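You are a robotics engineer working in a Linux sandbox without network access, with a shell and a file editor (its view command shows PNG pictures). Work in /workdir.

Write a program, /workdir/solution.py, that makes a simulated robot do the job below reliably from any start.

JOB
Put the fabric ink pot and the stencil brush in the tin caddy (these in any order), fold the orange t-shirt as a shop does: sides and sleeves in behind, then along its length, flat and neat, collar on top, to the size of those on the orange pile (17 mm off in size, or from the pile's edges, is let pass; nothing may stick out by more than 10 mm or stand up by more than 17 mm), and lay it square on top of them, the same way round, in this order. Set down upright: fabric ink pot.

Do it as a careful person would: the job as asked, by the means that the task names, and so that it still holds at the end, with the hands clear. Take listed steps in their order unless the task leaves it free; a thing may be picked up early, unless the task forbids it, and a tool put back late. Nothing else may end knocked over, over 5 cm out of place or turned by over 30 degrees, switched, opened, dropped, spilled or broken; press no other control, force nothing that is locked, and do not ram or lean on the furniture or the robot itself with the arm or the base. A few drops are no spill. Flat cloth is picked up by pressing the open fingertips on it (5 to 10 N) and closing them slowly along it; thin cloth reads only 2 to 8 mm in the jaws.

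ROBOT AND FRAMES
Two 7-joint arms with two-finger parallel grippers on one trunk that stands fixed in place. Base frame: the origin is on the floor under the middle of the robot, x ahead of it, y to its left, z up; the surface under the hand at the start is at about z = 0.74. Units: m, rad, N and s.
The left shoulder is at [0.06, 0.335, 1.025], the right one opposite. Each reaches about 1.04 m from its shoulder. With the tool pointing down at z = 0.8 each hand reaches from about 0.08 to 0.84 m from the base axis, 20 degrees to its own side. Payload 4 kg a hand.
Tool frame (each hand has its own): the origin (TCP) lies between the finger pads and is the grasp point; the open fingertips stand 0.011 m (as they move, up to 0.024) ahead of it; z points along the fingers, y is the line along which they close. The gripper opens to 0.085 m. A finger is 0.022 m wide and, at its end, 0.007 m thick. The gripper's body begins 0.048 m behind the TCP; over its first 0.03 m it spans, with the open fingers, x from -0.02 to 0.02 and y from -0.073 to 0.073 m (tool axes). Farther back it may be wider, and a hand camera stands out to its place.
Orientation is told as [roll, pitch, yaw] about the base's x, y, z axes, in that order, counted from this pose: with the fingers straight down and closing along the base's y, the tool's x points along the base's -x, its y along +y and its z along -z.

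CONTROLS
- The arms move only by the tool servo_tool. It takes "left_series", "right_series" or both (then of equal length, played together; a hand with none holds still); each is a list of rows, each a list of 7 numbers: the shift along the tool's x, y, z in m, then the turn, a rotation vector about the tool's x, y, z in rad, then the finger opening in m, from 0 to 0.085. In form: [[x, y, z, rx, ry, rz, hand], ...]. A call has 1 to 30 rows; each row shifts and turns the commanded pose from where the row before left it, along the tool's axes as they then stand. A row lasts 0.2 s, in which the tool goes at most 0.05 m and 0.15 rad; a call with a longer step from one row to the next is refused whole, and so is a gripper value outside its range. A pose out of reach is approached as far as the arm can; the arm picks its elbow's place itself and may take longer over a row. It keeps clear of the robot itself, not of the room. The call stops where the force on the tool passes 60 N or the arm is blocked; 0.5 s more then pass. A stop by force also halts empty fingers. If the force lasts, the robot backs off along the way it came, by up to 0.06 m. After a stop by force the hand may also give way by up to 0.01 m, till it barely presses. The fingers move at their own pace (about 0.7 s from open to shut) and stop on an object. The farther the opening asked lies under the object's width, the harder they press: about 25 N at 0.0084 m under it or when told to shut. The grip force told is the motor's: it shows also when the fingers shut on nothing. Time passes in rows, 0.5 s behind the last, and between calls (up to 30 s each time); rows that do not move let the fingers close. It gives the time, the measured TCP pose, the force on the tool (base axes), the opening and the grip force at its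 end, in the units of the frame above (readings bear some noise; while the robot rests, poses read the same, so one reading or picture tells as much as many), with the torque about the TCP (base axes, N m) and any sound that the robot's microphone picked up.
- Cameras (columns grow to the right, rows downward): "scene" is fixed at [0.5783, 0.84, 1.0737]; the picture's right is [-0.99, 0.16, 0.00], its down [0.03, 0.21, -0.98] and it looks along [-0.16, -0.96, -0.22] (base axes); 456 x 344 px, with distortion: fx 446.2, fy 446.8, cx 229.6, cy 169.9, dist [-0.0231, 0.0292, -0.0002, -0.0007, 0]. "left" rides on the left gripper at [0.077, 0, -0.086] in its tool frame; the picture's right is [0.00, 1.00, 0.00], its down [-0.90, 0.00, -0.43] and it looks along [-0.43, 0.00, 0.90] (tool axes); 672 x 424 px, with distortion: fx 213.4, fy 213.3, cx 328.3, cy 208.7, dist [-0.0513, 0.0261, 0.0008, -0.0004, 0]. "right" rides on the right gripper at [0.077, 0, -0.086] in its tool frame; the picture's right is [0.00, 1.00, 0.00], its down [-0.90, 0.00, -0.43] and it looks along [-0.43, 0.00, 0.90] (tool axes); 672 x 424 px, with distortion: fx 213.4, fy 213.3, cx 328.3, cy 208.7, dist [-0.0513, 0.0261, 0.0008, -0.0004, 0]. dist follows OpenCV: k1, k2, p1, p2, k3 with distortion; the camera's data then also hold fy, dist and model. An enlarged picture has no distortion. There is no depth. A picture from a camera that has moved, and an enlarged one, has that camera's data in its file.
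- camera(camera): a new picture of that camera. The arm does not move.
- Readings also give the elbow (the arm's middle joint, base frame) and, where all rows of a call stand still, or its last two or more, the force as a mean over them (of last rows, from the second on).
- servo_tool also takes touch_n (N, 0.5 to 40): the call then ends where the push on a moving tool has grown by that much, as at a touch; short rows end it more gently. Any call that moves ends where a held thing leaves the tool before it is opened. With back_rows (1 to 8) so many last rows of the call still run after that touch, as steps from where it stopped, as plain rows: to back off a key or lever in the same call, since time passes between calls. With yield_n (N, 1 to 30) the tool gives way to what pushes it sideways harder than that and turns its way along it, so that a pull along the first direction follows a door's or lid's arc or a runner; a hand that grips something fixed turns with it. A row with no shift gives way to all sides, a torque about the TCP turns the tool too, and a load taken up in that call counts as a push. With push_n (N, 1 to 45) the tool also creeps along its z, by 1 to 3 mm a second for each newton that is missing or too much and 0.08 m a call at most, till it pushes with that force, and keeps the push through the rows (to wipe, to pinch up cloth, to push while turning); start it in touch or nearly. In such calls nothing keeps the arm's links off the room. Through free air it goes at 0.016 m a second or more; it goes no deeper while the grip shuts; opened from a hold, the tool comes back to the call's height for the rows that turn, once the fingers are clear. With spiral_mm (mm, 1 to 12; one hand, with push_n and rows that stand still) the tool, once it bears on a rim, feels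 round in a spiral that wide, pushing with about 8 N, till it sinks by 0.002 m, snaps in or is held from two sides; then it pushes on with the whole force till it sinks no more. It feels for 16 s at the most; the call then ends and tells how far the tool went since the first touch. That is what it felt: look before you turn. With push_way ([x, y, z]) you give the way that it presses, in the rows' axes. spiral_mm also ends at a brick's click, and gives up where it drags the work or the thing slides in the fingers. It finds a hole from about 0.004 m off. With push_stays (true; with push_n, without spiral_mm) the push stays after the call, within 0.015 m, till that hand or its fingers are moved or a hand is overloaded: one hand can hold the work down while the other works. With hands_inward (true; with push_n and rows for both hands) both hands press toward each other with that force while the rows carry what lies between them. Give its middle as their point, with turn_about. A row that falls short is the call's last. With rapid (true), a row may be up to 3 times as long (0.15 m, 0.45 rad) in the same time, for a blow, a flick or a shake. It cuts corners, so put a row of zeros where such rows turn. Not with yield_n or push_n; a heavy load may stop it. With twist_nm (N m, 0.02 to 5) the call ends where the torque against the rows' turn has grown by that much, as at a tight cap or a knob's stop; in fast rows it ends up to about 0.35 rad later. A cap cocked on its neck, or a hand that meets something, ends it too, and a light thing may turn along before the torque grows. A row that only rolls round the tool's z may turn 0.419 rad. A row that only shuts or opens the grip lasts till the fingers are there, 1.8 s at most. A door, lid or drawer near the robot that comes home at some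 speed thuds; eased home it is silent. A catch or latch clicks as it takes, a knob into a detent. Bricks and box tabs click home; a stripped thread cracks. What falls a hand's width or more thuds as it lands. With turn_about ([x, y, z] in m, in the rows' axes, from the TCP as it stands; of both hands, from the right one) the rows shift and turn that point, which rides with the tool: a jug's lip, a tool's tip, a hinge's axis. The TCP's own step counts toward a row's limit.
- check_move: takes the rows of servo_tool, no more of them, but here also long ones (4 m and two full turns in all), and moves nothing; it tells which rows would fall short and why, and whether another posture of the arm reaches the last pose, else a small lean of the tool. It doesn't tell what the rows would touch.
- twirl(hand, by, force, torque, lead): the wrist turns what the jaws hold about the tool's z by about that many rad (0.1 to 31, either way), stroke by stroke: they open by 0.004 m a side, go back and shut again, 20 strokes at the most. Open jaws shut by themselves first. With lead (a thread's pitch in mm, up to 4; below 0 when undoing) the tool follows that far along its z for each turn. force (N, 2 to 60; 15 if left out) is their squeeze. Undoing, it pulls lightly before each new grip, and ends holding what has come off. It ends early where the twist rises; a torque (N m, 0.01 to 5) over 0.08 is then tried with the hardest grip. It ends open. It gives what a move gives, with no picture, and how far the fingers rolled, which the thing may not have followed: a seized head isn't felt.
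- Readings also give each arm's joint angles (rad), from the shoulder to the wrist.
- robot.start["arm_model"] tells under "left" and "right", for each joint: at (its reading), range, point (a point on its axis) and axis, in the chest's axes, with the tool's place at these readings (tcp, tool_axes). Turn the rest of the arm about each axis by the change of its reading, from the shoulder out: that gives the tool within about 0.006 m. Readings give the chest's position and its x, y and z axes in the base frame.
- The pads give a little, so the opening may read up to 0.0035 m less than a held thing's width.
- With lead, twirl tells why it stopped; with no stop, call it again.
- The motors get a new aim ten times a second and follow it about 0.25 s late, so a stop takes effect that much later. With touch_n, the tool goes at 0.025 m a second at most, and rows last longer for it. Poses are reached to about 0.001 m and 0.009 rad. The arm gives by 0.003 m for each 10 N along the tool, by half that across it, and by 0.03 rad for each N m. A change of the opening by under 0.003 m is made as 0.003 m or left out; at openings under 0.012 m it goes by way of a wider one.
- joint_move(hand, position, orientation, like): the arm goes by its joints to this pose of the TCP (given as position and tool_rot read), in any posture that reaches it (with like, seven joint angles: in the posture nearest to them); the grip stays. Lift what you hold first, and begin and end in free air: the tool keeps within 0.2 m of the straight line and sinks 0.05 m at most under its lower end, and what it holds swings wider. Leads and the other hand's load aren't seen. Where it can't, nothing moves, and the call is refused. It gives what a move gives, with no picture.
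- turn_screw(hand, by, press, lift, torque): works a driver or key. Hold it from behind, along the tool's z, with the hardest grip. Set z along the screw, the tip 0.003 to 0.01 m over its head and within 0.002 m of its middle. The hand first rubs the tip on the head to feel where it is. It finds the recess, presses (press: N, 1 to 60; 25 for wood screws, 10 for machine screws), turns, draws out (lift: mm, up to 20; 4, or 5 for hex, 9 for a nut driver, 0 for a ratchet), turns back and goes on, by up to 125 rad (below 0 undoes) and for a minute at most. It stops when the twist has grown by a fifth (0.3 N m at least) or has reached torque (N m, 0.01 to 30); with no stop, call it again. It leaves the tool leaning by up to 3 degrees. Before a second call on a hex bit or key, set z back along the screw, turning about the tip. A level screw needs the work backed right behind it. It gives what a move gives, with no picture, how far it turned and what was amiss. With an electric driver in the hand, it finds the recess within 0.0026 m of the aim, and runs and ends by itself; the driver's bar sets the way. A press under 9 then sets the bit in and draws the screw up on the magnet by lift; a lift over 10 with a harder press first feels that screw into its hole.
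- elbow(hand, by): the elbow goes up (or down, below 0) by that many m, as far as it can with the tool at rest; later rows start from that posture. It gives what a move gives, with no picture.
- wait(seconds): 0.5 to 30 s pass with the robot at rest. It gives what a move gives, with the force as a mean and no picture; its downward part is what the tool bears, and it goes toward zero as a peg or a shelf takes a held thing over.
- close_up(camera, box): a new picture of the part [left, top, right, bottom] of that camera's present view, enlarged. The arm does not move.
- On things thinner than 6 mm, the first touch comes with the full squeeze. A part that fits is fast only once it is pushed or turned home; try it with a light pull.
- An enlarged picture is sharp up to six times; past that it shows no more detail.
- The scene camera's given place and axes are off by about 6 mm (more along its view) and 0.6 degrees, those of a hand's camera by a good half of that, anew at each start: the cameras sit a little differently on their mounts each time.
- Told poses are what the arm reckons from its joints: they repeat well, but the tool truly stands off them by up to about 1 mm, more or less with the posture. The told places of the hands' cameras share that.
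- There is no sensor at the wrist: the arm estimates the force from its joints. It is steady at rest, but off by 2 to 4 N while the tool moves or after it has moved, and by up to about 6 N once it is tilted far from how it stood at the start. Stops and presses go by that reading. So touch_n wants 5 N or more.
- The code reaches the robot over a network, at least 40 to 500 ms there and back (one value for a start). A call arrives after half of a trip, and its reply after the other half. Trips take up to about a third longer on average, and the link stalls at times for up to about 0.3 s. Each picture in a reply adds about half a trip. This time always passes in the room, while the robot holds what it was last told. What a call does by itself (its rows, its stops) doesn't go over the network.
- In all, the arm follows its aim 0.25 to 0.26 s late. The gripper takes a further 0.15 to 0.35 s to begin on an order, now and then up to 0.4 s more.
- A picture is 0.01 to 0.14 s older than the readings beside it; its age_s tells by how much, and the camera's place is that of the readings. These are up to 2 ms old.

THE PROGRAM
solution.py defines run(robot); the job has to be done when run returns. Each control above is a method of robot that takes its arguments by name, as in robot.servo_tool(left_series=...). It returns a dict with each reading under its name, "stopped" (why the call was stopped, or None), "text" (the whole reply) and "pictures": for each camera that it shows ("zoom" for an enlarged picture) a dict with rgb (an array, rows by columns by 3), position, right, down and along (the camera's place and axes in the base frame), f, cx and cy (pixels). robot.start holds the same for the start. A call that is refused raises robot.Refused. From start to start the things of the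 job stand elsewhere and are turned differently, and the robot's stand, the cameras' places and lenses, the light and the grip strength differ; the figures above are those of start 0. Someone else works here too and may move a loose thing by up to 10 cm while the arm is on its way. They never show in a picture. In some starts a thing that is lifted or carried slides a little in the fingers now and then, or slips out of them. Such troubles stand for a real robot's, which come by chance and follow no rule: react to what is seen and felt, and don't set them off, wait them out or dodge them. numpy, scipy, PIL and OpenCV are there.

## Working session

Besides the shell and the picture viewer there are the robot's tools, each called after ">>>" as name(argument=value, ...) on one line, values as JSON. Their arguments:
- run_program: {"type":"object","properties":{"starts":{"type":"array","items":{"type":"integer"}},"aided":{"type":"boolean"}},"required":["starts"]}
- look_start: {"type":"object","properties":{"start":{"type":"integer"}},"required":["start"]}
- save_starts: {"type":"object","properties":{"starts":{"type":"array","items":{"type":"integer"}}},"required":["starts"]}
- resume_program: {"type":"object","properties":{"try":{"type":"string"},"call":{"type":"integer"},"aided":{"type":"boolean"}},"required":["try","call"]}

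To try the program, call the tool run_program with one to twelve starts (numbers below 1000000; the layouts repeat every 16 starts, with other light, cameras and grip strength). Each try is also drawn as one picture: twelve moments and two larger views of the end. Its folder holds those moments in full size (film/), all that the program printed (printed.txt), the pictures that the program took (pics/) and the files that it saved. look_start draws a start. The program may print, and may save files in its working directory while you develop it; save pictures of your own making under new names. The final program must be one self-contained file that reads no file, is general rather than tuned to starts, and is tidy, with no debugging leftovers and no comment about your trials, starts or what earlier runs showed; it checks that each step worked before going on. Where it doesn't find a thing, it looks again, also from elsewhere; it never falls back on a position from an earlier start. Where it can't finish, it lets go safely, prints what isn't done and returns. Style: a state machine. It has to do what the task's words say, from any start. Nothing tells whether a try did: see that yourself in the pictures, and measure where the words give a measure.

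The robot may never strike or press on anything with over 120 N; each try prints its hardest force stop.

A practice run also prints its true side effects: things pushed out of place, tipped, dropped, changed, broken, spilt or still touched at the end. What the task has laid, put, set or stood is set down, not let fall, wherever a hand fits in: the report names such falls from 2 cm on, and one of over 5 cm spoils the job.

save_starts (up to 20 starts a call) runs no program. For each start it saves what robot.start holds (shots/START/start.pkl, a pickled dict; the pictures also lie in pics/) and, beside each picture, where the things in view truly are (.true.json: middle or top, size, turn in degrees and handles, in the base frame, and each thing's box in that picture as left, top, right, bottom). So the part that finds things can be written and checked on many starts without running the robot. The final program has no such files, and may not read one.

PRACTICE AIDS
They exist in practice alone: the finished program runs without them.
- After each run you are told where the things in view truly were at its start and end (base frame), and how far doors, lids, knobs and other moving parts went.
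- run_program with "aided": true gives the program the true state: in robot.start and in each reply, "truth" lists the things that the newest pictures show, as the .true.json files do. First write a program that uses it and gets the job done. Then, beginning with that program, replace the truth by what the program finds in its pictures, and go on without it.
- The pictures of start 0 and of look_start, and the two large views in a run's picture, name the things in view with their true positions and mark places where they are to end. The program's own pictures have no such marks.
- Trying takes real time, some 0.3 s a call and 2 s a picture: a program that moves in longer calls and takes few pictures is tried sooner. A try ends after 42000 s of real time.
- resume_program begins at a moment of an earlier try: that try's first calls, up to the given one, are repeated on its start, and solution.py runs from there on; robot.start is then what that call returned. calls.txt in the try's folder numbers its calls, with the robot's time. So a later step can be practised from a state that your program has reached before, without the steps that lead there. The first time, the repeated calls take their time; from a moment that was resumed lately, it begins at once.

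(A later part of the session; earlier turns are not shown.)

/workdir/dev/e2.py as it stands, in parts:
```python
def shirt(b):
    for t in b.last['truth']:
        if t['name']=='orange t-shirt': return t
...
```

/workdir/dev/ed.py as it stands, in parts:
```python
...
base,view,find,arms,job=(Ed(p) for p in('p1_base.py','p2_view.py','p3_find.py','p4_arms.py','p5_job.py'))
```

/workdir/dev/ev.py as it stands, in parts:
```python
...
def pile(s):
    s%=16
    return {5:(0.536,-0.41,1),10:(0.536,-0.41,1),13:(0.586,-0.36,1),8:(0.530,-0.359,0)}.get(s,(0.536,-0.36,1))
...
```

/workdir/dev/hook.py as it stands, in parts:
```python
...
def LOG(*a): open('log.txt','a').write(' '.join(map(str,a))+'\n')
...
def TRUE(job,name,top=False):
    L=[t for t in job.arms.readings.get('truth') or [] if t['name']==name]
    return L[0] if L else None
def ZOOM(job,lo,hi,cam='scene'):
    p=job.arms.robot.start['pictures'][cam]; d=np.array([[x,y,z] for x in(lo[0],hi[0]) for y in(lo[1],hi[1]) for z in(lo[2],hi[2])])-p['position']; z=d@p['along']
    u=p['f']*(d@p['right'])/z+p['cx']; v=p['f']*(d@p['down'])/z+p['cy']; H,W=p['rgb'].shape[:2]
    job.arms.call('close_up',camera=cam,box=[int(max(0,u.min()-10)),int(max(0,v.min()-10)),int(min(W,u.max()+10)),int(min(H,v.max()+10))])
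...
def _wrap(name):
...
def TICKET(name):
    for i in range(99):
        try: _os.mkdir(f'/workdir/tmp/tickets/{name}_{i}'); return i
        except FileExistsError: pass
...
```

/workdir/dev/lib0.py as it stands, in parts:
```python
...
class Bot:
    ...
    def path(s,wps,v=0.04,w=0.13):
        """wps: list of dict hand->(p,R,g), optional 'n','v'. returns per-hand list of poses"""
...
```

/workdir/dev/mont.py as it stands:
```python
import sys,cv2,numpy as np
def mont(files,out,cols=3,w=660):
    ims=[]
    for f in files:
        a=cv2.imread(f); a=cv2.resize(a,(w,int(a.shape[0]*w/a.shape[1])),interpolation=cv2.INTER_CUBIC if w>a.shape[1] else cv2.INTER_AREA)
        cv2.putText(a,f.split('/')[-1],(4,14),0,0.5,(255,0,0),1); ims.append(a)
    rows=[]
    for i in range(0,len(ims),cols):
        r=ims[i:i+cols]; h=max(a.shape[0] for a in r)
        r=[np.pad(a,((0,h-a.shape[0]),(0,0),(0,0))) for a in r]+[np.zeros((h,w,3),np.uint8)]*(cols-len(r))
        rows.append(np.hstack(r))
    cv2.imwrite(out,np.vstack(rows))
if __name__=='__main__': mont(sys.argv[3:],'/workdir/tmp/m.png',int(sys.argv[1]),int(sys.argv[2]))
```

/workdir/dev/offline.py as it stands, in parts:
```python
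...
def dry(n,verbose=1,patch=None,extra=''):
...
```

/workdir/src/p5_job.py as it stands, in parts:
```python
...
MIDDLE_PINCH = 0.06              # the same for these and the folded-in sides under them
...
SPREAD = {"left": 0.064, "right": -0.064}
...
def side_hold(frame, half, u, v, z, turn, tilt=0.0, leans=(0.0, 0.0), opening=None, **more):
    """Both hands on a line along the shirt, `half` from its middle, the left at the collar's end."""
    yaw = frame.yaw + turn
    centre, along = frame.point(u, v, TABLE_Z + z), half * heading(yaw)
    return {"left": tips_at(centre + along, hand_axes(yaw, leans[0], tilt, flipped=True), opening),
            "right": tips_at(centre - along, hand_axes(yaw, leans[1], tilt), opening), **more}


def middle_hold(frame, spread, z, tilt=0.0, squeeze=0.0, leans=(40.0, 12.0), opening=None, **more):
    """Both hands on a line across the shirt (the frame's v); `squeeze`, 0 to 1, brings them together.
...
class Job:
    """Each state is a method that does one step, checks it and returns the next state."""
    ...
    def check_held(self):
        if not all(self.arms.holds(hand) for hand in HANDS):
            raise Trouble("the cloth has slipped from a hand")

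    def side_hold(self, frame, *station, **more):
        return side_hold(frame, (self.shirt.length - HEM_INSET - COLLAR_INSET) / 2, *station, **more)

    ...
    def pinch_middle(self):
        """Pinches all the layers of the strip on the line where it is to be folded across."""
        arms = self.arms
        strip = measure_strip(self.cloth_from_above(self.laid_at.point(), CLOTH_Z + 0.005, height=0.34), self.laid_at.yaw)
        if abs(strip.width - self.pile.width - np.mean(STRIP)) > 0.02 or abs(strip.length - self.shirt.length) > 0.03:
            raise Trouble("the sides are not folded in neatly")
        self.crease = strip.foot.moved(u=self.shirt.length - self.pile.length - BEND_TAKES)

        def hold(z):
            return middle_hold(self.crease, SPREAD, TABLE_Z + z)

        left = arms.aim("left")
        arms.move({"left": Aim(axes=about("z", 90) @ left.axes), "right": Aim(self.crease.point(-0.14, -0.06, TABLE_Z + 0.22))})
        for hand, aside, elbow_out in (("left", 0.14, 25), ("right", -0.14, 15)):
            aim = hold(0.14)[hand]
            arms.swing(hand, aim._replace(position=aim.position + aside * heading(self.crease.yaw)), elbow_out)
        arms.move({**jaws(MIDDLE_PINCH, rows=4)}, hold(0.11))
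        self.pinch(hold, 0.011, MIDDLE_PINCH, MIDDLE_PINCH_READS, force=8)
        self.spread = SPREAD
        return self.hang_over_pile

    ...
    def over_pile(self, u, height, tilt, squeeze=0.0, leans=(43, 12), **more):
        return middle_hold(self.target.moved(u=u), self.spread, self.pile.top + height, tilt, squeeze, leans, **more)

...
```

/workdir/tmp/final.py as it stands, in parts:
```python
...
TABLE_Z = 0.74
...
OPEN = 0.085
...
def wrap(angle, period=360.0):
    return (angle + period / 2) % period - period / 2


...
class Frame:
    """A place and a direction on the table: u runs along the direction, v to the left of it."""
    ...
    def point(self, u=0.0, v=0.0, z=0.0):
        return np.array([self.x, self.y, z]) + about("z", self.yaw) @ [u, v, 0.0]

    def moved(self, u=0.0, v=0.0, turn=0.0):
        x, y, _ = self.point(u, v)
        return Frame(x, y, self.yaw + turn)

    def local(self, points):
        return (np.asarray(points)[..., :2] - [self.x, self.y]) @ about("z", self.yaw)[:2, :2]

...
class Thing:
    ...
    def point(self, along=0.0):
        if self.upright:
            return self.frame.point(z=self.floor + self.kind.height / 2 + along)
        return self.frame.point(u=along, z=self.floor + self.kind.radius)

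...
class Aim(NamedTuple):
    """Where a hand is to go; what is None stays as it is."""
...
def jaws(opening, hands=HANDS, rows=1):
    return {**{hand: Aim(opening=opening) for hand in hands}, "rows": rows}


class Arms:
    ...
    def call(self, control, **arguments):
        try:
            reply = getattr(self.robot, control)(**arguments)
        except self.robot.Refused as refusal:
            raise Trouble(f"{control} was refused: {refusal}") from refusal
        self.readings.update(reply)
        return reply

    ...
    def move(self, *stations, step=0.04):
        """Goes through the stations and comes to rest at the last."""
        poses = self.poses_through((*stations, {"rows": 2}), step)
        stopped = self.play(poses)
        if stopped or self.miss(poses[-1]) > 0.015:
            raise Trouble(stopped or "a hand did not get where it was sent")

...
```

View /workdir/tmp/m2.png

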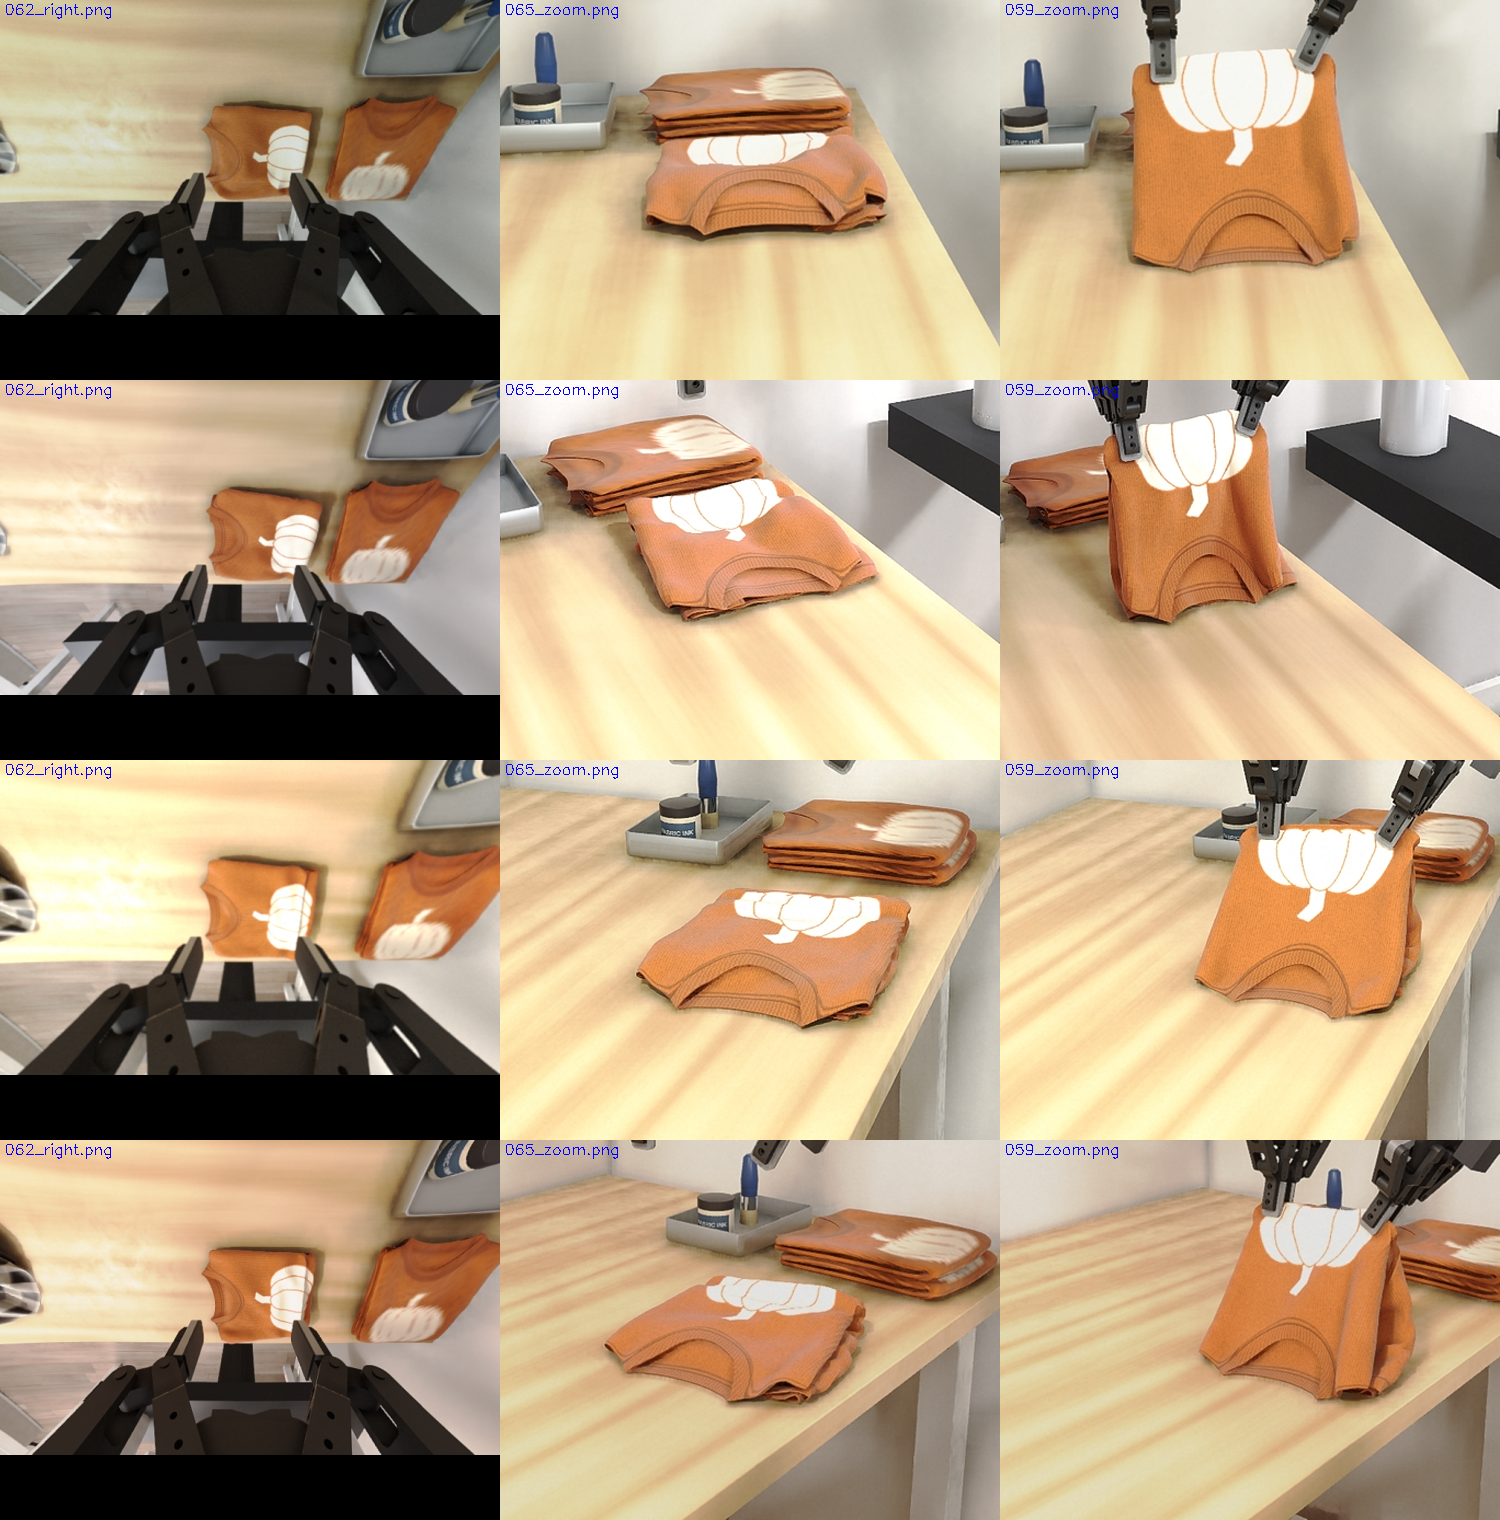

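```bash
cd /workdir; cat dev/trk.py; python3 dev/trk.py 023 | head -90; ls runs/023_start1/pics | tail -20
```

```text
import sys,glob,re,ast,numpy as np
D=sorted(glob.glob(f'runs/{sys.argv[1]}_start*'),key=lambda d:(re.findall(r'VAR \d+ (.*)',open(d+'/log.txt').read()) or [''])[0])
for d in D:
    L=open(d+'/log.txt').read(); R=re.findall(r'TRACK (\S+) (\[\[.*?\]\]) (\[\[.*?\]\]) (\[\[.*?\]\])',L)
    print(d[-8:],re.findall(r'VAR \d+ (.*)',L),re.findall(r'measure_strip \S+ (\S+)',L),re.findall(r'PINCH pinch_middle (\S+) (\S+)',L),L.count("{'push_n': 8}"))
    if not R: continue
    if d==D[0]: print('        ',' '.join('%7s'%r[0][:7] for r in R))
    O=np.array([ast.literal_eval(r[1]) for r in R]); N=np.array([ast.literal_eval(r[2]) for r in R])
    for n,a in (('slvR v',O[:,2,1]),('slvL v',O[:,3,1]),('hemL v',O[:,0,1]),('hemR v',O[:,1,1]),('neck v',N[:,0,1])): print('  ',n,' '.join('%7d'%x for x in a))
3_start1 ["('T1', 'left')"] ['0.4305x0.1779'] [('0.0068', '0.0075')] 1
         pinched      up    over
   slvR v      54      60      38
   slvL v     -68      -5       8
   hemL v      50      67      70
   hemR v     -54     -18     -18
   neck v     -11      11      13
3_start5 ["('T1', 'left')"] ['0.4350x0.1784'] [('0.0064', '0.0068')] 1
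   slvR v      48      41      47
   slvL v     -63       7      13
   hemL v      73      44      54
   hemR v     -44     -14     -15
   neck v       5       0       7
3_start4 ["('T1', 'left')"] ['0.4366x0.1792'] [('0.0068', '0.0084')] 1
   slvR v      58      33      34
   slvL v     -68       2       2
   hemL v      55      36      44
   hemR v     -47      -6      -9
   neck v      -6      13       0
3_start7 ["('T1', 'straight')"] ['0.4305x0.1813'] [('0.0073', '0.0083')] 1
   slvR v      39      42      44
   slvL v     -64      -7       4
   hemL v      54      69      73
   hemR v     -40     -22     -13
   neck v     -11      -3      -3
3_start6 ["('T1', 'straight')"] ['0.4359x0.1860'] [('0.0072', '0.0068')] 3
   slvR v      46      36      31
   slvL v     -35       2       0
   hemL v      79      97      88
   hemR v     -51      -8     -14
   neck v      -3       0      -2
_start13 ["('T1', 'straight')"] ['0.4314x0.1827'] [('0.007', '0.0062')] 3
   slvR v      46      49      48
   slvL v     -54       6      11
   hemL v      67      48      52
   hemR v     -52      -4      -4
   neck v       3      19      21
3_start9 ["('T1', 'turn')"] ['0.4364x0.1819'] [('0.0061', '0.0067')] 1
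   slvR v      57      31      26
   slvL v     -63       0       5
   hemL v      42      29      33
   hemR v     -42     -30     -32
   neck v       9     -25     -31
3_start2 ["('T1', 'turn')"] ['0.4289x0.1818'] [('0.0068', '0.0048')] 3
   slvR v      51      36      31
   slvL v     -63     -12       6
   hemL v      72      80      92
   hemR v     -40     -29     -32
   neck v       8      19      25
_start11 ["('T1', 'turn')"] ['0.4324x0.1827'] [('0.0068', '0.0072')] 1
   slvR v      48      58      59
   slvL v     -25       6      11
   hemL v      57      66      75
   hemR v     -44       0       5
   neck v      -6      21      14
3_start0 ["('T2', 'straight')"] ['0.4324x0.1691'] [('0.0076', '0.0076')] 3
   slvR v      65      30      41
   slvL v     -73     -18     -18
   hemL v      49      34      46
   hemR v     -49     -25     -34
   neck v      26      41      27
3_start3 ["('T2', 'straight')"] ['0.4372x0.1761'] [('0.0072', '0.0077')] 1
   slvR v      61      63      66
   slvL v     -71     -34     -25
   hemL v      57      83      85
   hemR v     -33     -18     -15
   neck v       9      17      22
_start10 ["('T2', 'straight')"] ['0.4346x0.1763'] [('0.0059', '0.0072')] 1
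   slvR v      58      61      60
   slvL v     -79     -11       3
   hemL v      46      69      62
   hemR v     -47     -24     -15
   neck v      -5      12      12
075_right.json
075_right.png
079_right.json
079_right.png
094_right.json
094_right.png
103_right.json
103_right.png
112_scene.json
112_scene.png
114_scene.json
114_scene.png
116_scene.json
116_scene.png
117_zoom.json
117_zoom.png
122_zoom.json
122_zoom.png
126_right.json
126_right.png
```

```bash
cd /workdir && F=""; for s in 1 3 4 5 7 9 10 11; do F="$F $(ls runs/023_start$s/pics/*_zoom.png | tail -2 | head -1)"; done; python3 dev/mont.py 4 400 $F && cp tmp/m.png tmp/m2.png
```

```text
(no output)
```

View /workdir/tmp/m2.png

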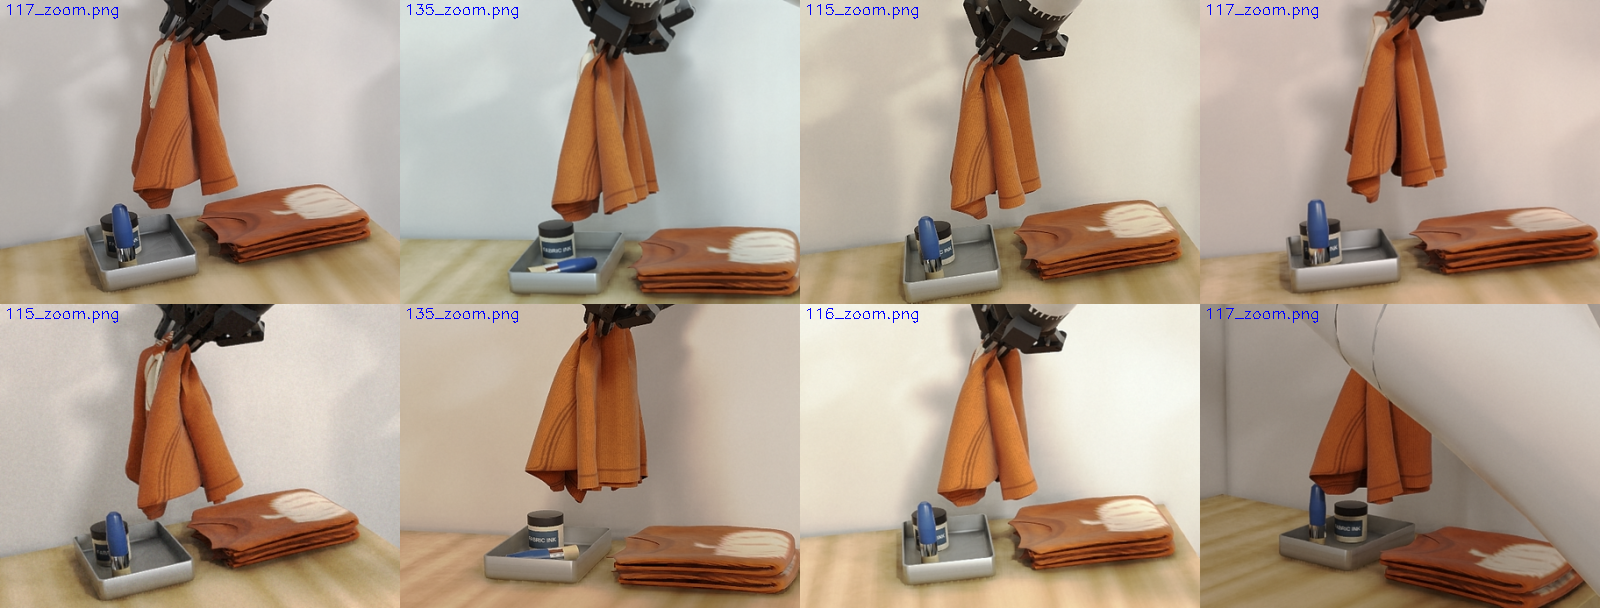

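```bash
cd /workdir && cat build.sh dev/offline.py dev/ed.py && cat dev/tab.py dev/mem.py
```

```text
#!/bin/sh
# build.sh [dev]: solution.py from src/ (with the logging hook if "dev")
cd /workdir; cat src/p1_base.py src/p2_view.py src/p3_find.py src/p4_arms.py src/p5_job.py > tmp/final.py
if [ "$1" = dev ]; then cat tmp/final.py dev/hook.py $2 > solution.py; else cp tmp/final.py solution.py; fi
# kinematic dry run of the final program with stubbed perception: python3 dev/offline.py 0 5 13 ...
import sys,json; sys.path.insert(0,'/workdir/dev')
from sim import *
def dry(n,verbose=1,patch=None,extra=''):
    G={'__name__':'__main__'}; exec(open('/workdir/tmp/final.py').read()+extra,G); Frame,Panel,Thing=G['Frame'],G['Panel'],G['Thing']
    T={t['name']+str(t['centre'][2]>0.76 if 'fold' in t['name'] else ''):t for c in('scene','left','right') for t in json.load(open(f'/workdir/shots/{n}/pics/000_{c}.true.json'))['things'] if 'centre' in t}
    px,py,_=T['folded orange t-shirtTrue']['centre']; sx,sy,_=T['orange t-shirt']['centre']; ox,oy=sx-0.646,sy+0.005
    f=Fake(n,verbose); f.wall=-0.51+oy; job=G['Job'](f); A=job.arms
    rect=lambda x0,x1,y0,y1: G['convex'](np.array([[x0,y0],[x1,y0],[x1,y1],[x0,y1]]))
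    things={K:Thing(K,Frame(*T[K.name]['centre'][:2],T[K.name]['yaw']),T[K.name]['tilt']<45) for K in(G['POT'],G['BRUSH'])}
    if patch: patch(G,things)
    class V:
        def cloth_outlines(s,z): return [(rect(0.415+ox,0.86+ox,-0.2+oy,0.19+oy),1),(rect(px-.11,px+.11,py-.0925,py+.0925),1)]
        def cloth_at(s,p,z):
            if p[1]<py+0.1: return s.cloth_outlines(z)[1][0]
            return rect(0.427+ox,(0.68 if f.tag=='pinch_second_side' else 0.612)+ox,-0.23+oy,0.215+oy)
    A.look=lambda h: V()
    G['find_caddy']=lambda *a: G['replace'](G['CADDY'],frame=Frame(0.735+ox,-0.365+oy)); G['fit_mounts']=lambda *a:({},0); G['height_of_cloth']=lambda *a:0.772
    G['measure_shirt']=lambda o: Panel(Frame(0.6375+ox,-0.005+oy),0.445,0.33)
    G['find_thing']=lambda K,*a: things[K]; G['sag_of']=lambda *a: 0.0
    A.width=lambda h: A.asked[h]+(0.011 if A.asked[h]>0 and job.grip and f.tag in('take','carry_across','carry_to_caddy','set_down') else 0.006 if A.asked[h]==0 else 0)
    st=job.survey; seq=[]
    while st:
        f.tag=st.__name__
        if f.tag=='set_down': things[job.thing.kind]=job.thing
        if f.tag=='take': seq.append(f'{job.grip.hand[0]}{job.grip.turn:.0f}/{job.grip.lean}')
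        try: st=st()
        except G['Trouble'] as e: print('TROUBLE',f.tag,e); break
    print('layout',n,'t=%.0f'%f.t,seq)
if __name__=='__main__':
    for n in sys.argv[1:]: dry(int(n))
class Ed:
    def __init__(s,p): s.p='/workdir/src/'+p; s.s=open(s.p).read()
    def __call__(s,a,b):
        assert s.s.count(a)==1,(a,s.s.count(a)); s.s=s.s.replace(a,b); open(s.p,'w').write(s.s); return s
base,view,find,arms,job=(Ed(p) for p in('p1_base.py','p2_view.py','p3_find.py','p4_arms.py','p5_job.py'))
# tab.py RUN: packets' corners against the pile's box, in mm
import sys,glob,re,ast,numpy as np; sys.path.insert(0,'/workdir/dev')
from ev import pile
for d in sorted(glob.glob(f'runs/{sys.argv[1]}_start*'),key=lambda s:int(s.split('start')[1])):
    s=int(d.split('start')[1]); px,py,yaw=pile(s); L=open(d+'/log.txt').read()
    g=lambda p:(re.findall(p,L) or [''])[-1]
    print(s,g(r'VAR \d+ (.*)'),'strip',g(r'measure_strip \S+ (\S+)'),'pinch',[tuple(round(float(v)*1e3,1) for v in x) for x in re.findall(r'PINCH \w+ (\S+) (\S+)',L)])
    a=np.radians(yaw); R=np.array([[np.cos(a),-np.sin(a)],[np.sin(a),np.cos(a)]])
    for tag,t in re.findall(r'TRUTH (lay\d|inspect\w*) (.*)',L):
        t=ast.literal_eval(t); c=(np.array(t['corners'])[:,:2]-[px,py])@R*1e3; n=(np.array(t['neck'][:2])-[px,py])@R*1e3
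        k=lambda su,sv:c[np.argmax(c@[su,sv])]
        print('    %-8s far L %4.0f R %4.0f | near L %4.0f R %4.0f u %4.0f %4.0f| neck %4.0f %4.0f | top %.3f'%(tag,k(1,1)[1]-94.5,k(1,-1)[1]+94.5,k(-1,1)[1]-94.5,k(-1,-1)[1]+94.5,k(-1,1)[0]+114.5,k(-1,-1)[0]+114.5,n[0]-114.5,n[1],t['top_z']))
import sys,glob,re,ast,numpy as np; sys.path.insert(0,'/workdir/dev')
from ev import pile
def loc(p,x,y,a):
    a=np.radians(a); return (np.array(p)[...,:2]-[x,y])@np.array([[np.cos(a),-np.sin(a)],[np.sin(a),np.cos(a)]])*1e3
rows=[]
for run in sys.argv[1:]:
  for d in sorted(glob.glob(f'runs/{run}_start*'),key=lambda s:int(s.split('start')[1])):
    s=int(d.split('start')[1]); px,py,yaw=pile(s); L=open(d+'/log.txt').read()
    T={k:ast.literal_eval(t) for k,t in re.findall(r'TRUTH (\w+) (.*)',L)}
    st=re.findall(r'measure_strip \((\S+),(\S+),(\S+)\) (\S+)x(\S+)',L)
    if not st or 'inspect' not in T or 'pinch_middle' not in T: continue
    x,y,a,l,w=map(float,st[-1])
    def m(t,x,y,a):
        c=loc(t['corners'],x,y,a); k=lambda su,sv:c[np.argmax(c@[su,sv])][1]; n=loc(t['neck'],x,y,a)[1]; o=loc(t['own_corners'],x,y,a)[:,1]
        return [n,k(1,1)-n,k(1,-1)-n,o[3]-n,o[2]-n]
    A=m(T['pinch_middle'],x,y,a); B=m(T['inspect'],px,py,yaw)
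    p=re.findall(r'TRACK pinched \[\[.*?\]\] \[\[\S+, (\S+),',L); pn=float(p[0]) if p else loc(T['pinched']['neck'],x,y,a)[1] if 'pinched' in T else np.nan
    print(run,'%2d'%s,'strip neck %4.0f L %4.0f R %4.0f tipL %4.0f tipR %4.0f'%tuple(A),'| pinched neck %4.0f'%pn,'| final neck %4.0f L %4.0f R %4.0f tipL %4.0f tipR %4.0f'%tuple(B),re.findall(r'PINCH pinch_middle (\S+ \S+)',L)[0],L.count("{'push_n': 8}"),(re.findall(r'VAR \d+ (.*)',L) or [''])[0])
```

```bash
cd /workdir && cat > dev/x8.py <<'EOF'
ROOM=0.115; MIDDLE_PINCH=0.066; SPREAD={"left":0.066,"right":-0.066}
def _f1(self):
    hem = self.shirt.foot; s=ROOM+0.01
    def hold(u, v, z, turn=90, tilt=-10, leans=(10, 0), **more):
        return self.side_hold(hem, u, v, z, turn, tilt, leans, **more)
    rising = [hold(*station, np.add(leans, self.more_lean)) for *station, leans in (
        (0.205, 0.035+0.05*s, 0.14, 12, 0, (25, 10)), (0.195, 0.02+0.15*s, 0.2, 28, -6, (22, 10)),
        (0.185, 0.005+0.3*s, 0.26, 45, -12, (20, 10)), (0.185, 0.0+0.5*s, 0.31, 60, -21, (18, 8)),
        (0.185, -0.005+0.75*s, 0.36, 75, -30, (15, 5)))]
    self.arms.move(*rising, hold(0.265, ROOM, 0.375, tilt=-40), hold(0.42, ROOM, 0.35, tilt=-42), step=0.03)
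    self.check_held()
    self.arms.move(*(hold(u, ROOM, z, tilt=tilt) for u, z, tilt in (
        (0.4, 0.335, -42), (0.26, 0.16, -42), (0.19, 0.1, -42), (0.11, 0.08, -35), (0.05, 0.05, -25), (0.02, 0.017, -10))), step=0.028)
    self.arms.move(jaws(0.022), hold(0.01, ROOM, 0.07, step=0.02), hold(0.08, ROOM+0.04, 0.2, tilt=0),
                   {"left": hold(0.08, ROOM+0.17, 0.26, tilt=0, opening=OPEN)["left"]})
    self.laid_at = hem.moved(0.105, ROOM, turn=90)
    return self.pinch_second_side
_f1.__name__='fold_first_side'; Job.fold_first_side=_f1
# H, drag, squeeze in peel, squeeze in hang
VAR=[(0.135,0.33,0.0,0.5),(0.135,0.33,0.0,1.0),(0.135,0.33,0.0,0.0),(0.115,0.36,0.0,0.5),(0.152,0.31,0.0,0.5),(0.135,0.33,0.5,0.5)]
V=VAR[0]
def LE(q): return (40 + 8 * min(1.0, 1.5 * q), 12 - 9 * q)
def _h(s):
    H,D,q0,q=V; c=s.crease; s.target=s.pile.frame
    def at(f,z,tilt,q,**k): return middle_hold(f,s.spread,TABLE_Z+z,tilt,q,LE(q),**k)
    TRACK(s,'pinched',c)
    s.arms.move(at(c.moved(-0.02),0.55*H,0,0.3*q0),at(c.moved(-0.08),0.92*H,3,0.7*q0),at(c.moved(-0.15),H,6,q0),step=0.028); TRACK(s,'arc',c.moved(-0.15),1)
    e=c.moved(-D)
    s.arms.move(at(c.moved(0.04-D),H,14,q0),at(e,H-0.008,15,q0),step=0.028); TRACK(s,'dragged',e,1)
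    start=e.moved(0.06); end=s.pile.frame.moved(u=0.12); turn=wrap(end.yaw-start.yaw)
    s.arms.move(at(e.moved(0.02),0.19,10,(q+q0)/2),at(start,0.26,5,q),step=0.028); TRACK(s,'up',start,1)
    S=[]
    for xs,ys,turned,height,tilt in ((0.0,-0.05,0.3,0.285,8),(0.1,0.0,0.6,0.29,12),(0.25,0.15,0.85,0.295,16),(0.55,0.5,1.0,0.295,22)):
        S.append(at(Frame(start.x+xs*(end.x-start.x),start.y+ys*(end.y-start.y),start.yaw+turned*turn),height,tilt,q))
    s.arms.move(*S,s.over_pile(0.12,0.248,32,q,LE(q))); TRACK(s,'over',s.target)
    return s.lay_on_pile
def _l(self):
    fold = 0.0165 - self.pile.length / 2; q=V[3]; m=lambda a:tuple(a*np.array(LE(q))+(1-a)*np.array((43,12)))
    self.arms.move(self.over_pile(0.12, 0.218, 32, q, LE(q)), self.over_pile(0.064, 0.163, 24, 0.8*q, m(0.7)),
                   self.over_pile(fold + 0.025, 0.043, 17, 0.1*q), self.over_pile(fold, 0.02, 15), step=0.028)
    self.check_held()
    return self.release
def TRACK(*a): pass
_h.__name__='hang_over_pile'; Job.hang_over_pile=_h
_l.__name__='lay_on_pile'; Job.lay_on_pile=_l
#RUN
for _n in('hang_over_pile','lay_on_pile','fold_first_side'): _wrap(_n)
def TRACK(s,tag,frame,zoom=0):
    s.arms.call('camera',camera='scene'); t=TRUE(s,'orange t-shirt')
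    if t:
        f=lambda p:np.c_[frame.local(np.array(p).reshape(-1,3)),np.array(p).reshape(-1,3)[:,2]-0.74]*1e3
        LOG('    TRACK',tag,f(t['own_corners']).round().astype(int).tolist(),f(t['neck']).round().astype(int).tolist(),f(t['corners']).round().astype(int).tolist())
    if zoom:
        c=frame.point(z=0.74); ZOOM(s,c+[-0.13,-0.05,0],c+[0.13,0.22,0.17 if tag!='up' else 0.28]); s.arms.call('camera',camera='right')
def run(robot):
    global V
    i=TICKET('x8'); V=VAR[i%len(VAR)]; LOG('VAR',i,V)
    Job(robot).run()
EOF
./build.sh; python3 - <<'EOF'
import sys; sys.path.insert(0,'dev')
s=open('dev/offline.py').read().replace("-0.23+oy,0.215+oy)","-0.22+oy+G.get('ROOM',-0.01),0.225+oy+G.get('ROOM',-0.01))")
open('dev/offline.py','w').write(s)
import offline
src=open('dev/x8.py').read().split('#RUN')[0]
for n,v in ((0,1),(5,3),(13,2)):
    offline.dry(n,1,extra='\n'+src+f'\nV=VAR[{v}]\n')
EOF
```

```text
  fold_first_sid t=153 llim=0.120 lq6=0.023 step=0.521 | l [ 0.9  0.7  0.8  2.3  2.2 -0.4 -0.9] r [ 0.4  0.7 -0.3  2.   0.8  0.5  0.2]
  pinch_middle   t=195 llim=0.000 lq6=0.076 err=0.004 | l [-0.4  0.4 -1.1  2.5  1.9  0.8 -2.3] r [ 0.4  0.7 -0.2  1.2  0.2  1.2 -0.6]
  pinch_middle   t=197 llim=0.000 | l [-0.4  0.4 -1.1  2.5  1.9  0.8 -2.3] r [ 0.4  0.7 -0.4  1.4  0.4  1.  -0.9]
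  pinch_middle   t=199 llim=0.000 | l [ 0.2  0.7 -1.   2.3  1.7  1.1 -2.4] r [ 0.6  0.9 -0.3  1.   0.5  1.1 -1. ]
  hang_over_pile t=209 arm=0.126 | l [ 1.   1.2 -0.8  0.9  1.4  1.6 -1.6] r [-0.4  0.6 -0.7  1.7  0.2  0.7 -0.3]
  hang_over_pile t=211 arm=0.129 | l [ 0.8  0.8 -0.9  1.3  1.5  1.5 -1.8] r [-0.1  0.5 -0.6  1.3  0.3  1.3 -0.5]
  lay_on_pile    t=220 wall=-0.497 rq6=0.129 | l [ 0.3  1.2 -1.1  1.6  1.9  0.5 -0.6] r [ 0.1  0.4  0.3  2.3  0.6  0.1 -2. ]
  release        t=222 wall=-0.497 rq6=0.129 | l [ 0.2  1.3 -1.2  1.6  1.9  0.4 -0.5] r [ 0.3  0.5  0.3  2.2  0.7  0.4 -2.2]
layout 0 t=232 ['r90/15', 'r51/15']
  pinch_first_si t=135 arm=0.159 | l [ 0.3  1.2 -0.5  0.6  0.8  1.1  2.5] r [ 0.8  0.6 -0.1  1.6  0.3  0.8 -1.1]
  fold_first_sid t=152 lq6=0.129 rq6=0.115 step=0.538 | l [ 0.3  0.6 -0.2  2.2  0.9  0.4  0.3] r [ 0.3  0.6 -0.3  2.1  0.8  0.4  0.2]
  pinch_middle   t=193 llim=0.069 | l [-0.1  0.5 -1.   2.5  1.8  0.9 -2.3] r [ 0.3  0.6 -0.3  1.3  0.2  1.2 -0.6]
  pinch_middle   t=195 llim=0.069 | l [-0.1  0.5 -1.   2.5  1.8  0.9 -2.3] r [ 0.2  0.7 -0.4  1.5  0.4  0.9 -0.8]
  pinch_middle   t=198 llim=0.069 | l [ 0.4  0.7 -0.9  2.2  1.7  1.1 -2.4] r [ 0.5  0.9 -0.3  1.2  0.5  1.  -1. ]
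  hang_over_pile t=207 arm=0.112 llim=0.049 step=0.389 | l [ 1.3  1.5 -0.7  0.1  1.5  1.7 -1.2] r [-0.6  0.7 -0.7  1.7  0.3  0.7 -0.2]
  hang_over_pile t=210 arm=0.101 | l [ 1.   1.  -0.8  0.9  1.4  1.6 -1.6] r [-0.3  0.5 -0.7  1.4  0.3  1.2 -0.4]
  hang_over_pile t=214 arm=0.148 step=0.306 | l [ 0.5  1.2 -1.4  0.7  1.3  0.8  0.6] r [-0.4  0.4 -0.3  1.6  0.2  0.6 -1.6]
  lay_on_pile    t=218 wall=-0.497 rq6=0.120 | l [ 0.4  1.2 -1.1  1.4  1.8  0.5 -0.5] r [-0.1  0.5  0.2  2.3  0.6  0.1 -1.9]
  release        t=221 wall=-0.497 rq6=0.120 | l [ 0.3  1.3 -1.1  1.5  1.8  0.4 -0.4] r [ 0.1  0.5  0.2  2.2  0.8  0.3 -2.2]
layout 5 t=230 ['r90/15', 'r47/15']
  pinch_first_si t=168 arm=0.151 | l [ 0.2  1.2 -0.5  0.6  0.8  1.   2.5] r [ 0.8  0.7 -0.1  1.4  0.4  0.9 -1.1]
  pinch_first_si t=170 arm=0.155 | l [ 0.2  1.3 -0.5  0.7  0.8  0.8  2.4] r [ 0.9  0.9 -0.1  1.5  0.4  0.7 -1.2]
  fold_first_sid t=185 lq6=0.038 step=0.521 | l [ 0.1  0.6 -0.2  2.1  0.9  0.5  0.5] r [ 0.3  0.8 -0.4  1.8  0.7  0.6  0.3]
  fold_second_si t=210 rlim=0.116 step=0.365 | l [-0.6  0.5 -0.6  1.3  0.3  1.4  1.6] r [ 0.2  0.8 -0.6  1.   0.4  1.4  0.8]
  pinch_middle   t=226 llim=0.121 | l [-0.4  0.5 -1.   2.4  2.   0.7 -2.2] r [ 0.4  0.8 -0.2  0.9  0.2  1.3 -0.6]
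  pinch_middle   t=228 llim=0.121 | l [-0.4  0.5 -1.   2.4  2.   0.7 -2.2] r [ 0.4  0.8 -0.3  1.2  0.4  1.  -0.7]
  pinch_middle   t=230 llim=0.121 | l [ 0.1  0.7 -0.9  2.2  1.8  1.  -2.3] r [ 0.6  1.  -0.3  0.8  0.4  1.2 -0.9]
  hang_over_pile t=239 arm=0.146 | l [ 1.   1.2 -0.8  0.8  1.4  1.6 -1.5] r [-0.3  0.7 -0.6  1.5  0.2  0.7 -0.3]
  hang_over_pile t=242 arm=0.145 | l [ 0.8  0.9 -0.9  1.1  1.3  1.5 -1.6] r [-0.   0.6 -0.5  1.2  0.3  1.2 -0.5]
  hang_over_pile t=246 wall=-0.497 | l [ 0.4  1.2 -1.5  0.7  1.3  0.9  0.7] r [-0.1  0.4 -0.   1.5  0.3  0.7 -1.8]
  lay_on_pile    t=250 wall=-0.497 | l [ 0.3  1.3 -1.2  1.5  1.7  0.5 -0.3] r [ 0.   0.5  0.2  2.2  0.5  0.2 -2. ]
  release        t=253 wall=-0.497 | l [ 0.2  1.4 -1.2  1.5  1.6  0.4 -0.1] r [ 0.2  0.6  0.2  2.   0.6  0.4 -2.1]
layout 13 t=263 ['r90/15', 'l-17/15', 'r-25/15']
```

```bash
cd /workdir && python3 - <<'EOF'
s=open('dev/x8.py').read()
s=s.replace("    hem = self.shirt.foot; s=ROOM+0.01\n","    global ROOM\n    hem = self.shirt.foot; ROOM=0.095-hem.y; s=ROOM+0.01\n")
s=s.replace("VAR=[(0.135,0.33,0.0,0.5),(0.135,0.33,0.0,1.0),(0.135,0.33,0.0,0.0),(0.115,0.36,0.0,0.5),(0.152,0.31,0.0,0.5),(0.135,0.33,0.5,0.5)]",
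 "VAR=[(0.135,0.32,0.0,0.5),(0.135,0.32,0.0,1.0),(0.135,0.32,0.0,0.0),(0.115,0.34,0.0,0.5),(0.152,0.30,0.0,0.5),(0.135,0.32,0.5,0.5)]")
open('dev/x8.py','w').write(s)
import sys; sys.path.insert(0,'dev')
from ed import *
job('(("left", 0.14, 25), ("right", -0.14, 15))','(("left", 0.07, 25), ("right", -0.18, 15))')
job('Aim(self.crease.point(-0.14, -0.06, TABLE_Z + 0.22))','Aim(self.crease.point(-0.18, -0.06, TABLE_Z + 0.22))')
EOF
./build.sh; python3 - <<'EOF'
import sys; sys.path.insert(0,'dev')
import offline
src=open('dev/x8.py').read().split('#RUN')[0]
for n,v in ((0,1),(5,3),(13,2)):
    offline.dry(n,1,extra='\n'+src+f'\nV=VAR[{v}]\n')
EOF
sed -n 1,200p dev/sim.py
```

```text
  fold_first_sid t=153 llim=0.136 lq6=0.098 rq6=0.141 step=0.526 | l [ 1.   0.8  1.   2.2  2.1 -0.5 -0.8] r [ 0.4  0.7 -0.3  2.   0.8  0.5  0.2]
  pinch_middle   t=195 llim=0.135 lq6=0.021 | l [ 0.   0.5 -1.   2.4  1.7  0.9 -2.3] r [ 0.3  0.6 -0.2  1.3  0.2  1.2 -0.6]
  pinch_middle   t=197 llim=0.135 | l [ 0.   0.5 -1.   2.4  1.7  0.9 -2.3] r [ 0.2  0.7 -0.4  1.5  0.4  0.9 -0.8]
  pinch_middle   t=199 llim=0.135 | l [ 0.3  0.7 -0.9  2.3  1.7  1.1 -2.4] r [ 0.6  0.9 -0.3  1.1  0.5  1.1 -1. ]
  hang_over_pile t=208 arm=0.124 | l [ 1.   1.2 -0.8  0.9  1.4  1.6 -1.6] r [-0.4  0.6 -0.7  1.7  0.2  0.7 -0.3]
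  hang_over_pile t=211 arm=0.127 | l [ 0.8  0.8 -0.8  1.3  1.4  1.5 -1.8] r [-0.1  0.5 -0.6  1.3  0.3  1.3 -0.5]
  lay_on_pile    t=219 wall=-0.497 rq6=0.130 | l [ 0.3  1.2 -1.1  1.6  1.9  0.5 -0.6] r [ 0.1  0.4  0.3  2.3  0.6  0.1 -2. ]
  release        t=222 wall=-0.497 rq6=0.130 | l [ 0.2  1.3 -1.1  1.6  1.9  0.3 -0.6] r [ 0.2  0.5  0.3  2.2  0.7  0.4 -2.3]
layout 0 t=232 ['r90/15', 'r51/15']
  pinch_first_si t=135 arm=0.159 | l [ 0.3  1.2 -0.5  0.6  0.8  1.1  2.5] r [ 0.8  0.6 -0.1  1.6  0.3  0.8 -1.1]
  fold_first_sid t=152 llim=0.136 lq6=0.097 step=0.527 | l [ 1.   0.8  1.   2.2  2.1 -0.5 -0.8] r [ 0.4  0.7 -0.3  2.   0.8  0.5  0.2]
  pinch_middle   t=194 llim=0.135 lq6=0.020 | l [ 0.   0.5 -1.   2.4  1.7  0.9 -2.3] r [ 0.3  0.6 -0.2  1.3  0.2  1.2 -0.6]
  pinch_middle   t=196 llim=0.135 | l [ 0.   0.5 -1.   2.4  1.7  0.9 -2.3] r [ 0.2  0.7 -0.4  1.5  0.4  0.9 -0.8]
  pinch_middle   t=199 llim=0.135 | l [ 0.3  0.7 -0.9  2.3  1.7  1.1 -2.4] r [ 0.6  0.9 -0.3  1.1  0.5  1.1 -1. ]
  hang_over_pile t=208 arm=0.120 | l [ 1.1  1.2 -0.7  0.8  1.4  1.6 -1.6] r [-0.5  0.7 -0.7  1.7  0.3  0.6 -0.3]
  hang_over_pile t=210 arm=0.120 | l [ 0.9  0.9 -0.8  1.2  1.4  1.5 -1.7] r [-0.2  0.5 -0.7  1.4  0.3  1.2 -0.5]
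  lay_on_pile    t=219 wall=-0.497 rq6=0.117 | l [ 0.4  1.2 -1.1  1.4  1.8  0.5 -0.5] r [-0.1  0.5  0.2  2.3  0.5  0.1 -1.9]
  release        t=222 wall=-0.497 rq6=0.117 | l [ 0.3  1.3 -1.1  1.5  1.8  0.4 -0.4] r [ 0.1  0.5  0.3  2.2  0.7  0.3 -2.2]
layout 5 t=231 ['r90/15', 'r47/15']
  pinch_first_si t=168 arm=0.151 | l [ 0.2  1.2 -0.5  0.6  0.8  1.   2.5] r [ 0.8  0.7 -0.1  1.4  0.4  0.9 -1.1]
  pinch_first_si t=170 arm=0.155 | l [ 0.2  1.3 -0.5  0.7  0.8  0.8  2.4] r [ 0.9  0.9 -0.1  1.5  0.4  0.7 -1.2]
  fold_first_sid t=185 lq6=0.011 rq6=0.134 step=0.551 | l [ 0.1  0.7 -0.3  2.1  0.9  0.5  0.5] r [ 0.3  0.7 -0.4  1.9  0.7  0.5  0.3]
  hang_over_pile t=239 arm=0.145 | l [ 1.   1.2 -0.7  0.8  1.4  1.6 -1.5] r [-0.3  0.7 -0.6  1.5  0.2  0.7 -0.3]
  hang_over_pile t=242 arm=0.144 | l [ 0.8  0.9 -0.9  1.1  1.3  1.5 -1.6] r [-0.   0.6 -0.5  1.2  0.3  1.2 -0.5]
  hang_over_pile t=246 wall=-0.497 | l [ 0.4  1.2 -1.4  0.7  1.3  0.9  0.7] r [-0.1  0.4 -0.   1.5  0.3  0.7 -1.8]
  lay_on_pile    t=250 wall=-0.497 | l [ 0.3  1.3 -1.1  1.5  1.7  0.5 -0.3] r [ 0.   0.5  0.2  2.2  0.5  0.2 -2. ]
  release        t=253 wall=-0.497 | l [ 0.2  1.3 -1.2  1.5  1.6  0.4 -0.1] r [ 0.2  0.6  0.2  2.   0.6  0.4 -2.1]
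layout 13 t=263 ['r90/15', 'l-17/15', 'r-25/15']
# offline servo model: run a program against a fake robot (kinematics only) and report clearances
import numpy as np, cv2, pickle, sys
from scipy.spatial.transform import Rotation as Rot
R0=np.diag([-1.0,1.0,-1.0])
class Fake:
    class Refused(Exception): pass
    def __init__(s,n=1,verbose=True):
        s.start=pickle.load(open(f'/workdir/shots/{n}/start.pkl','rb')); s.M=s.start['arm_model']; s.C=np.array(s.start['chest position'])
        s.q={h:np.array(s.M[h]['at'],float) for h in s.M}; s.g={h:0.085 for h in s.M}; s.t=0; s.verbose=verbose; s.tag=''
    def fk(s,h,q):
        m=s.M[h]; R=np.eye(3); t=np.zeros(3); pts=[]; ax=[]
        for i in range(7):
            p=np.array(m['point'][i]); pts.append(R@p+t+s.C); ax.append(R@np.array(m['axis'][i]))
            Q=cv2.Rodrigues(np.array(m['axis'][i])*(q[i]-m['at'][i]))[0]
            t=R@(p-Q@p)+t; R=R@Q
        return R@np.array(m['tcp'])+t+s.C, R@np.array(m['tool_axes']).T, np.array(pts), np.array(ax)
    def track(s,h,p,R):
        q=s.q[h].copy(); lo,hi=np.array(s.M[h]['range']).T
        for _ in range(40):
            a,B,P,A=s.fk(h,q); e=np.r_[p-a,0.3*cv2.Rodrigues(R@B.T)[0].ravel()]
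            if np.linalg.norm(e)<1e-4: break
            J=np.vstack([np.cross(A,a-P).T,0.3*A.T])
            q=np.clip(q+J.T@np.linalg.solve(J@J.T+1e-4*np.eye(6),e),lo,hi)
        d=np.abs(q-s.q[h]).max(); s.q[h]=q; return np.linalg.norm(e),d
    def body(s,h):
        a,R,P,_=s.fk(h,s.q[h]); L=np.linspace(0,1,12)[:,None]
        arm=np.vstack([P[1]+L*(P[3]-P[1]),P[3]+L*(P[5]-P[3]),P[5]+L*(a-0.19*R[:,2]-P[5])])
        w=0.04+0.033*s.g[h]/0.085
        B=[(-.055,.04,-.02,.02,-.125,-.083),(0,.095,-.03,.03,-.115,-.083),(0,.085,-.045,.045,-.16,-.145),(-.02,.02,-w,w,-.08,-.02),(-.011,.011,-s.g[h]/2-.007,s.g[h]/2+.007,-.02,.0225),(-.04,.04,-.04,.04,-.19,-.06)]
        G=np.array([[x,y,z] for b in B for x in np.linspace(b[0],b[1],4) for y in np.linspace(b[2],b[3],3) for z in np.linspace(b[4],b[5],3)])
        return arm,G@R.T+a,P
    def stats(s,st):
        from scipy.spatial.distance import cdist
        (a,g,P),(b,k,Q)=s.body('left'),s.body('right')
        v={'arm':cdist(a,b).min(),'armgrip':min(cdist(a,k).min(),cdist(b,g).min()),'grip':cdist(g,k).min(),'wall':min(b[:,1].min()-0.055,k[:,1].min())-(getattr(s,'wall',-0.51)+0.51),
           'column':min(np.linalg.norm(x[6:,:2],axis=1).min() for x in(a,b))}
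        for h in s.q:
            lo,hi=np.array(s.M[h]['range']).T; m=np.minimum(s.q[h]-lo,hi-s.q[h]); v[h[0]+'lim']=m.min(); v[h[0]+'q6']=abs(s.q[h][5])
        for n,x in v.items(): st[n]=min(st.get(n,9),x)
    def reply(s,st=None):
        d={'stopped':None,'text':'','clock':s.t,'pictures':{}}
        for h in s.q:
            a,R,P,_=s.fk(h,s.q[h])
            d.update({h+'_position':a.tolist(),h+'_tool_rot':Rot.from_matrix(R@R0).as_euler('xyz').tolist(),h+'_wrist_force':[0,0,0],h+'_grip_width':max(s.g[h],0.004),h+'_grasp_force':20,h+'_elbow':P[3].tolist(),h+'_joint angles':s.q[h].tolist()})
        if st and s.verbose:
            bad={'arm':0.16,'armgrip':0.085,'grip':0.02,'wall':-0.495,'column':0.15,'llim':0.15,'rlim':0.15,'lq6':0.15,'rq6':0.15}
            w=[f'{k}={v:.3f}' for k,v in st.items() if (v<bad[k] if k in bad else v>{'err':0.001,'step':0.3}[k])]
            if w or s.verbose==2: print(f'  {s.tag[:14]:14s} t={s.t:.0f}',' '.join(w),'| l',np.round(s.q['left'],1),'r',np.round(s.q['right'],1))
        return d
    def servo_tool(s,left_series=None,right_series=None,**k):
        S={h:r for h,r in (('left',left_series),('right',right_series)) if r}; cur={h:s.fk(h,s.q[h])[:2] for h in S}; st={}; err=step=0
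        for i in range(len(next(iter(S.values())))):
            for h in S:
                r=S[h][i]; p,R=cur[h]; assert np.linalg.norm(r[:3])<=0.05*(3 if k.get('rapid') else 1) and np.linalg.norm(r[3:6])<=0.15
                cur[h]=(p+R@r[:3],R@Rot.from_rotvec(r[3:6]).as_matrix()); s.g[h]=r[6]
                e,d=s.track(h,*cur[h]); err=max(err,e); step=max(step,d)
            s.stats(st); s.t+=0.2
        s.t+=0.7; st['err']=err; st['step']=step
        return s.reply(st)
    def joint_move(s,hand,position,orientation,like):
        q0=s.q[hand].copy(); s.q[hand]=np.array(like); e,_=s.track(hand,np.array(position),Rot.from_euler('xyz',orientation).as_matrix()@R0); q1=s.q[hand].copy(); st={}
        for a in np.linspace(0,1,12): s.q[hand]=q0+a*(q1-q0); s.stats(st)
        s.t+=1+np.abs(q1-q0).max()/0.33; st['err']=e
        return s.reply(st)
    def camera(s,camera): return {**s.reply(),'pictures':{camera:s.start['pictures'][camera]}}
    def close_up(s,camera,box): return {**s.reply(),'pictures':{'zoom':s.start['pictures'][camera]}}
    def wait(s,seconds): s.t+=seconds; return s.reply()
def fakebot(G,n=1):
    f=Fake(n)
    class B(G['Bot']):
        def log(s,tag=''): pass
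        def truth(s,*a): pass
        def call(s,fn,tag='',**k): f.tag=tag or ''; return super().call(fn,tag,**k)
    return B(f)
```

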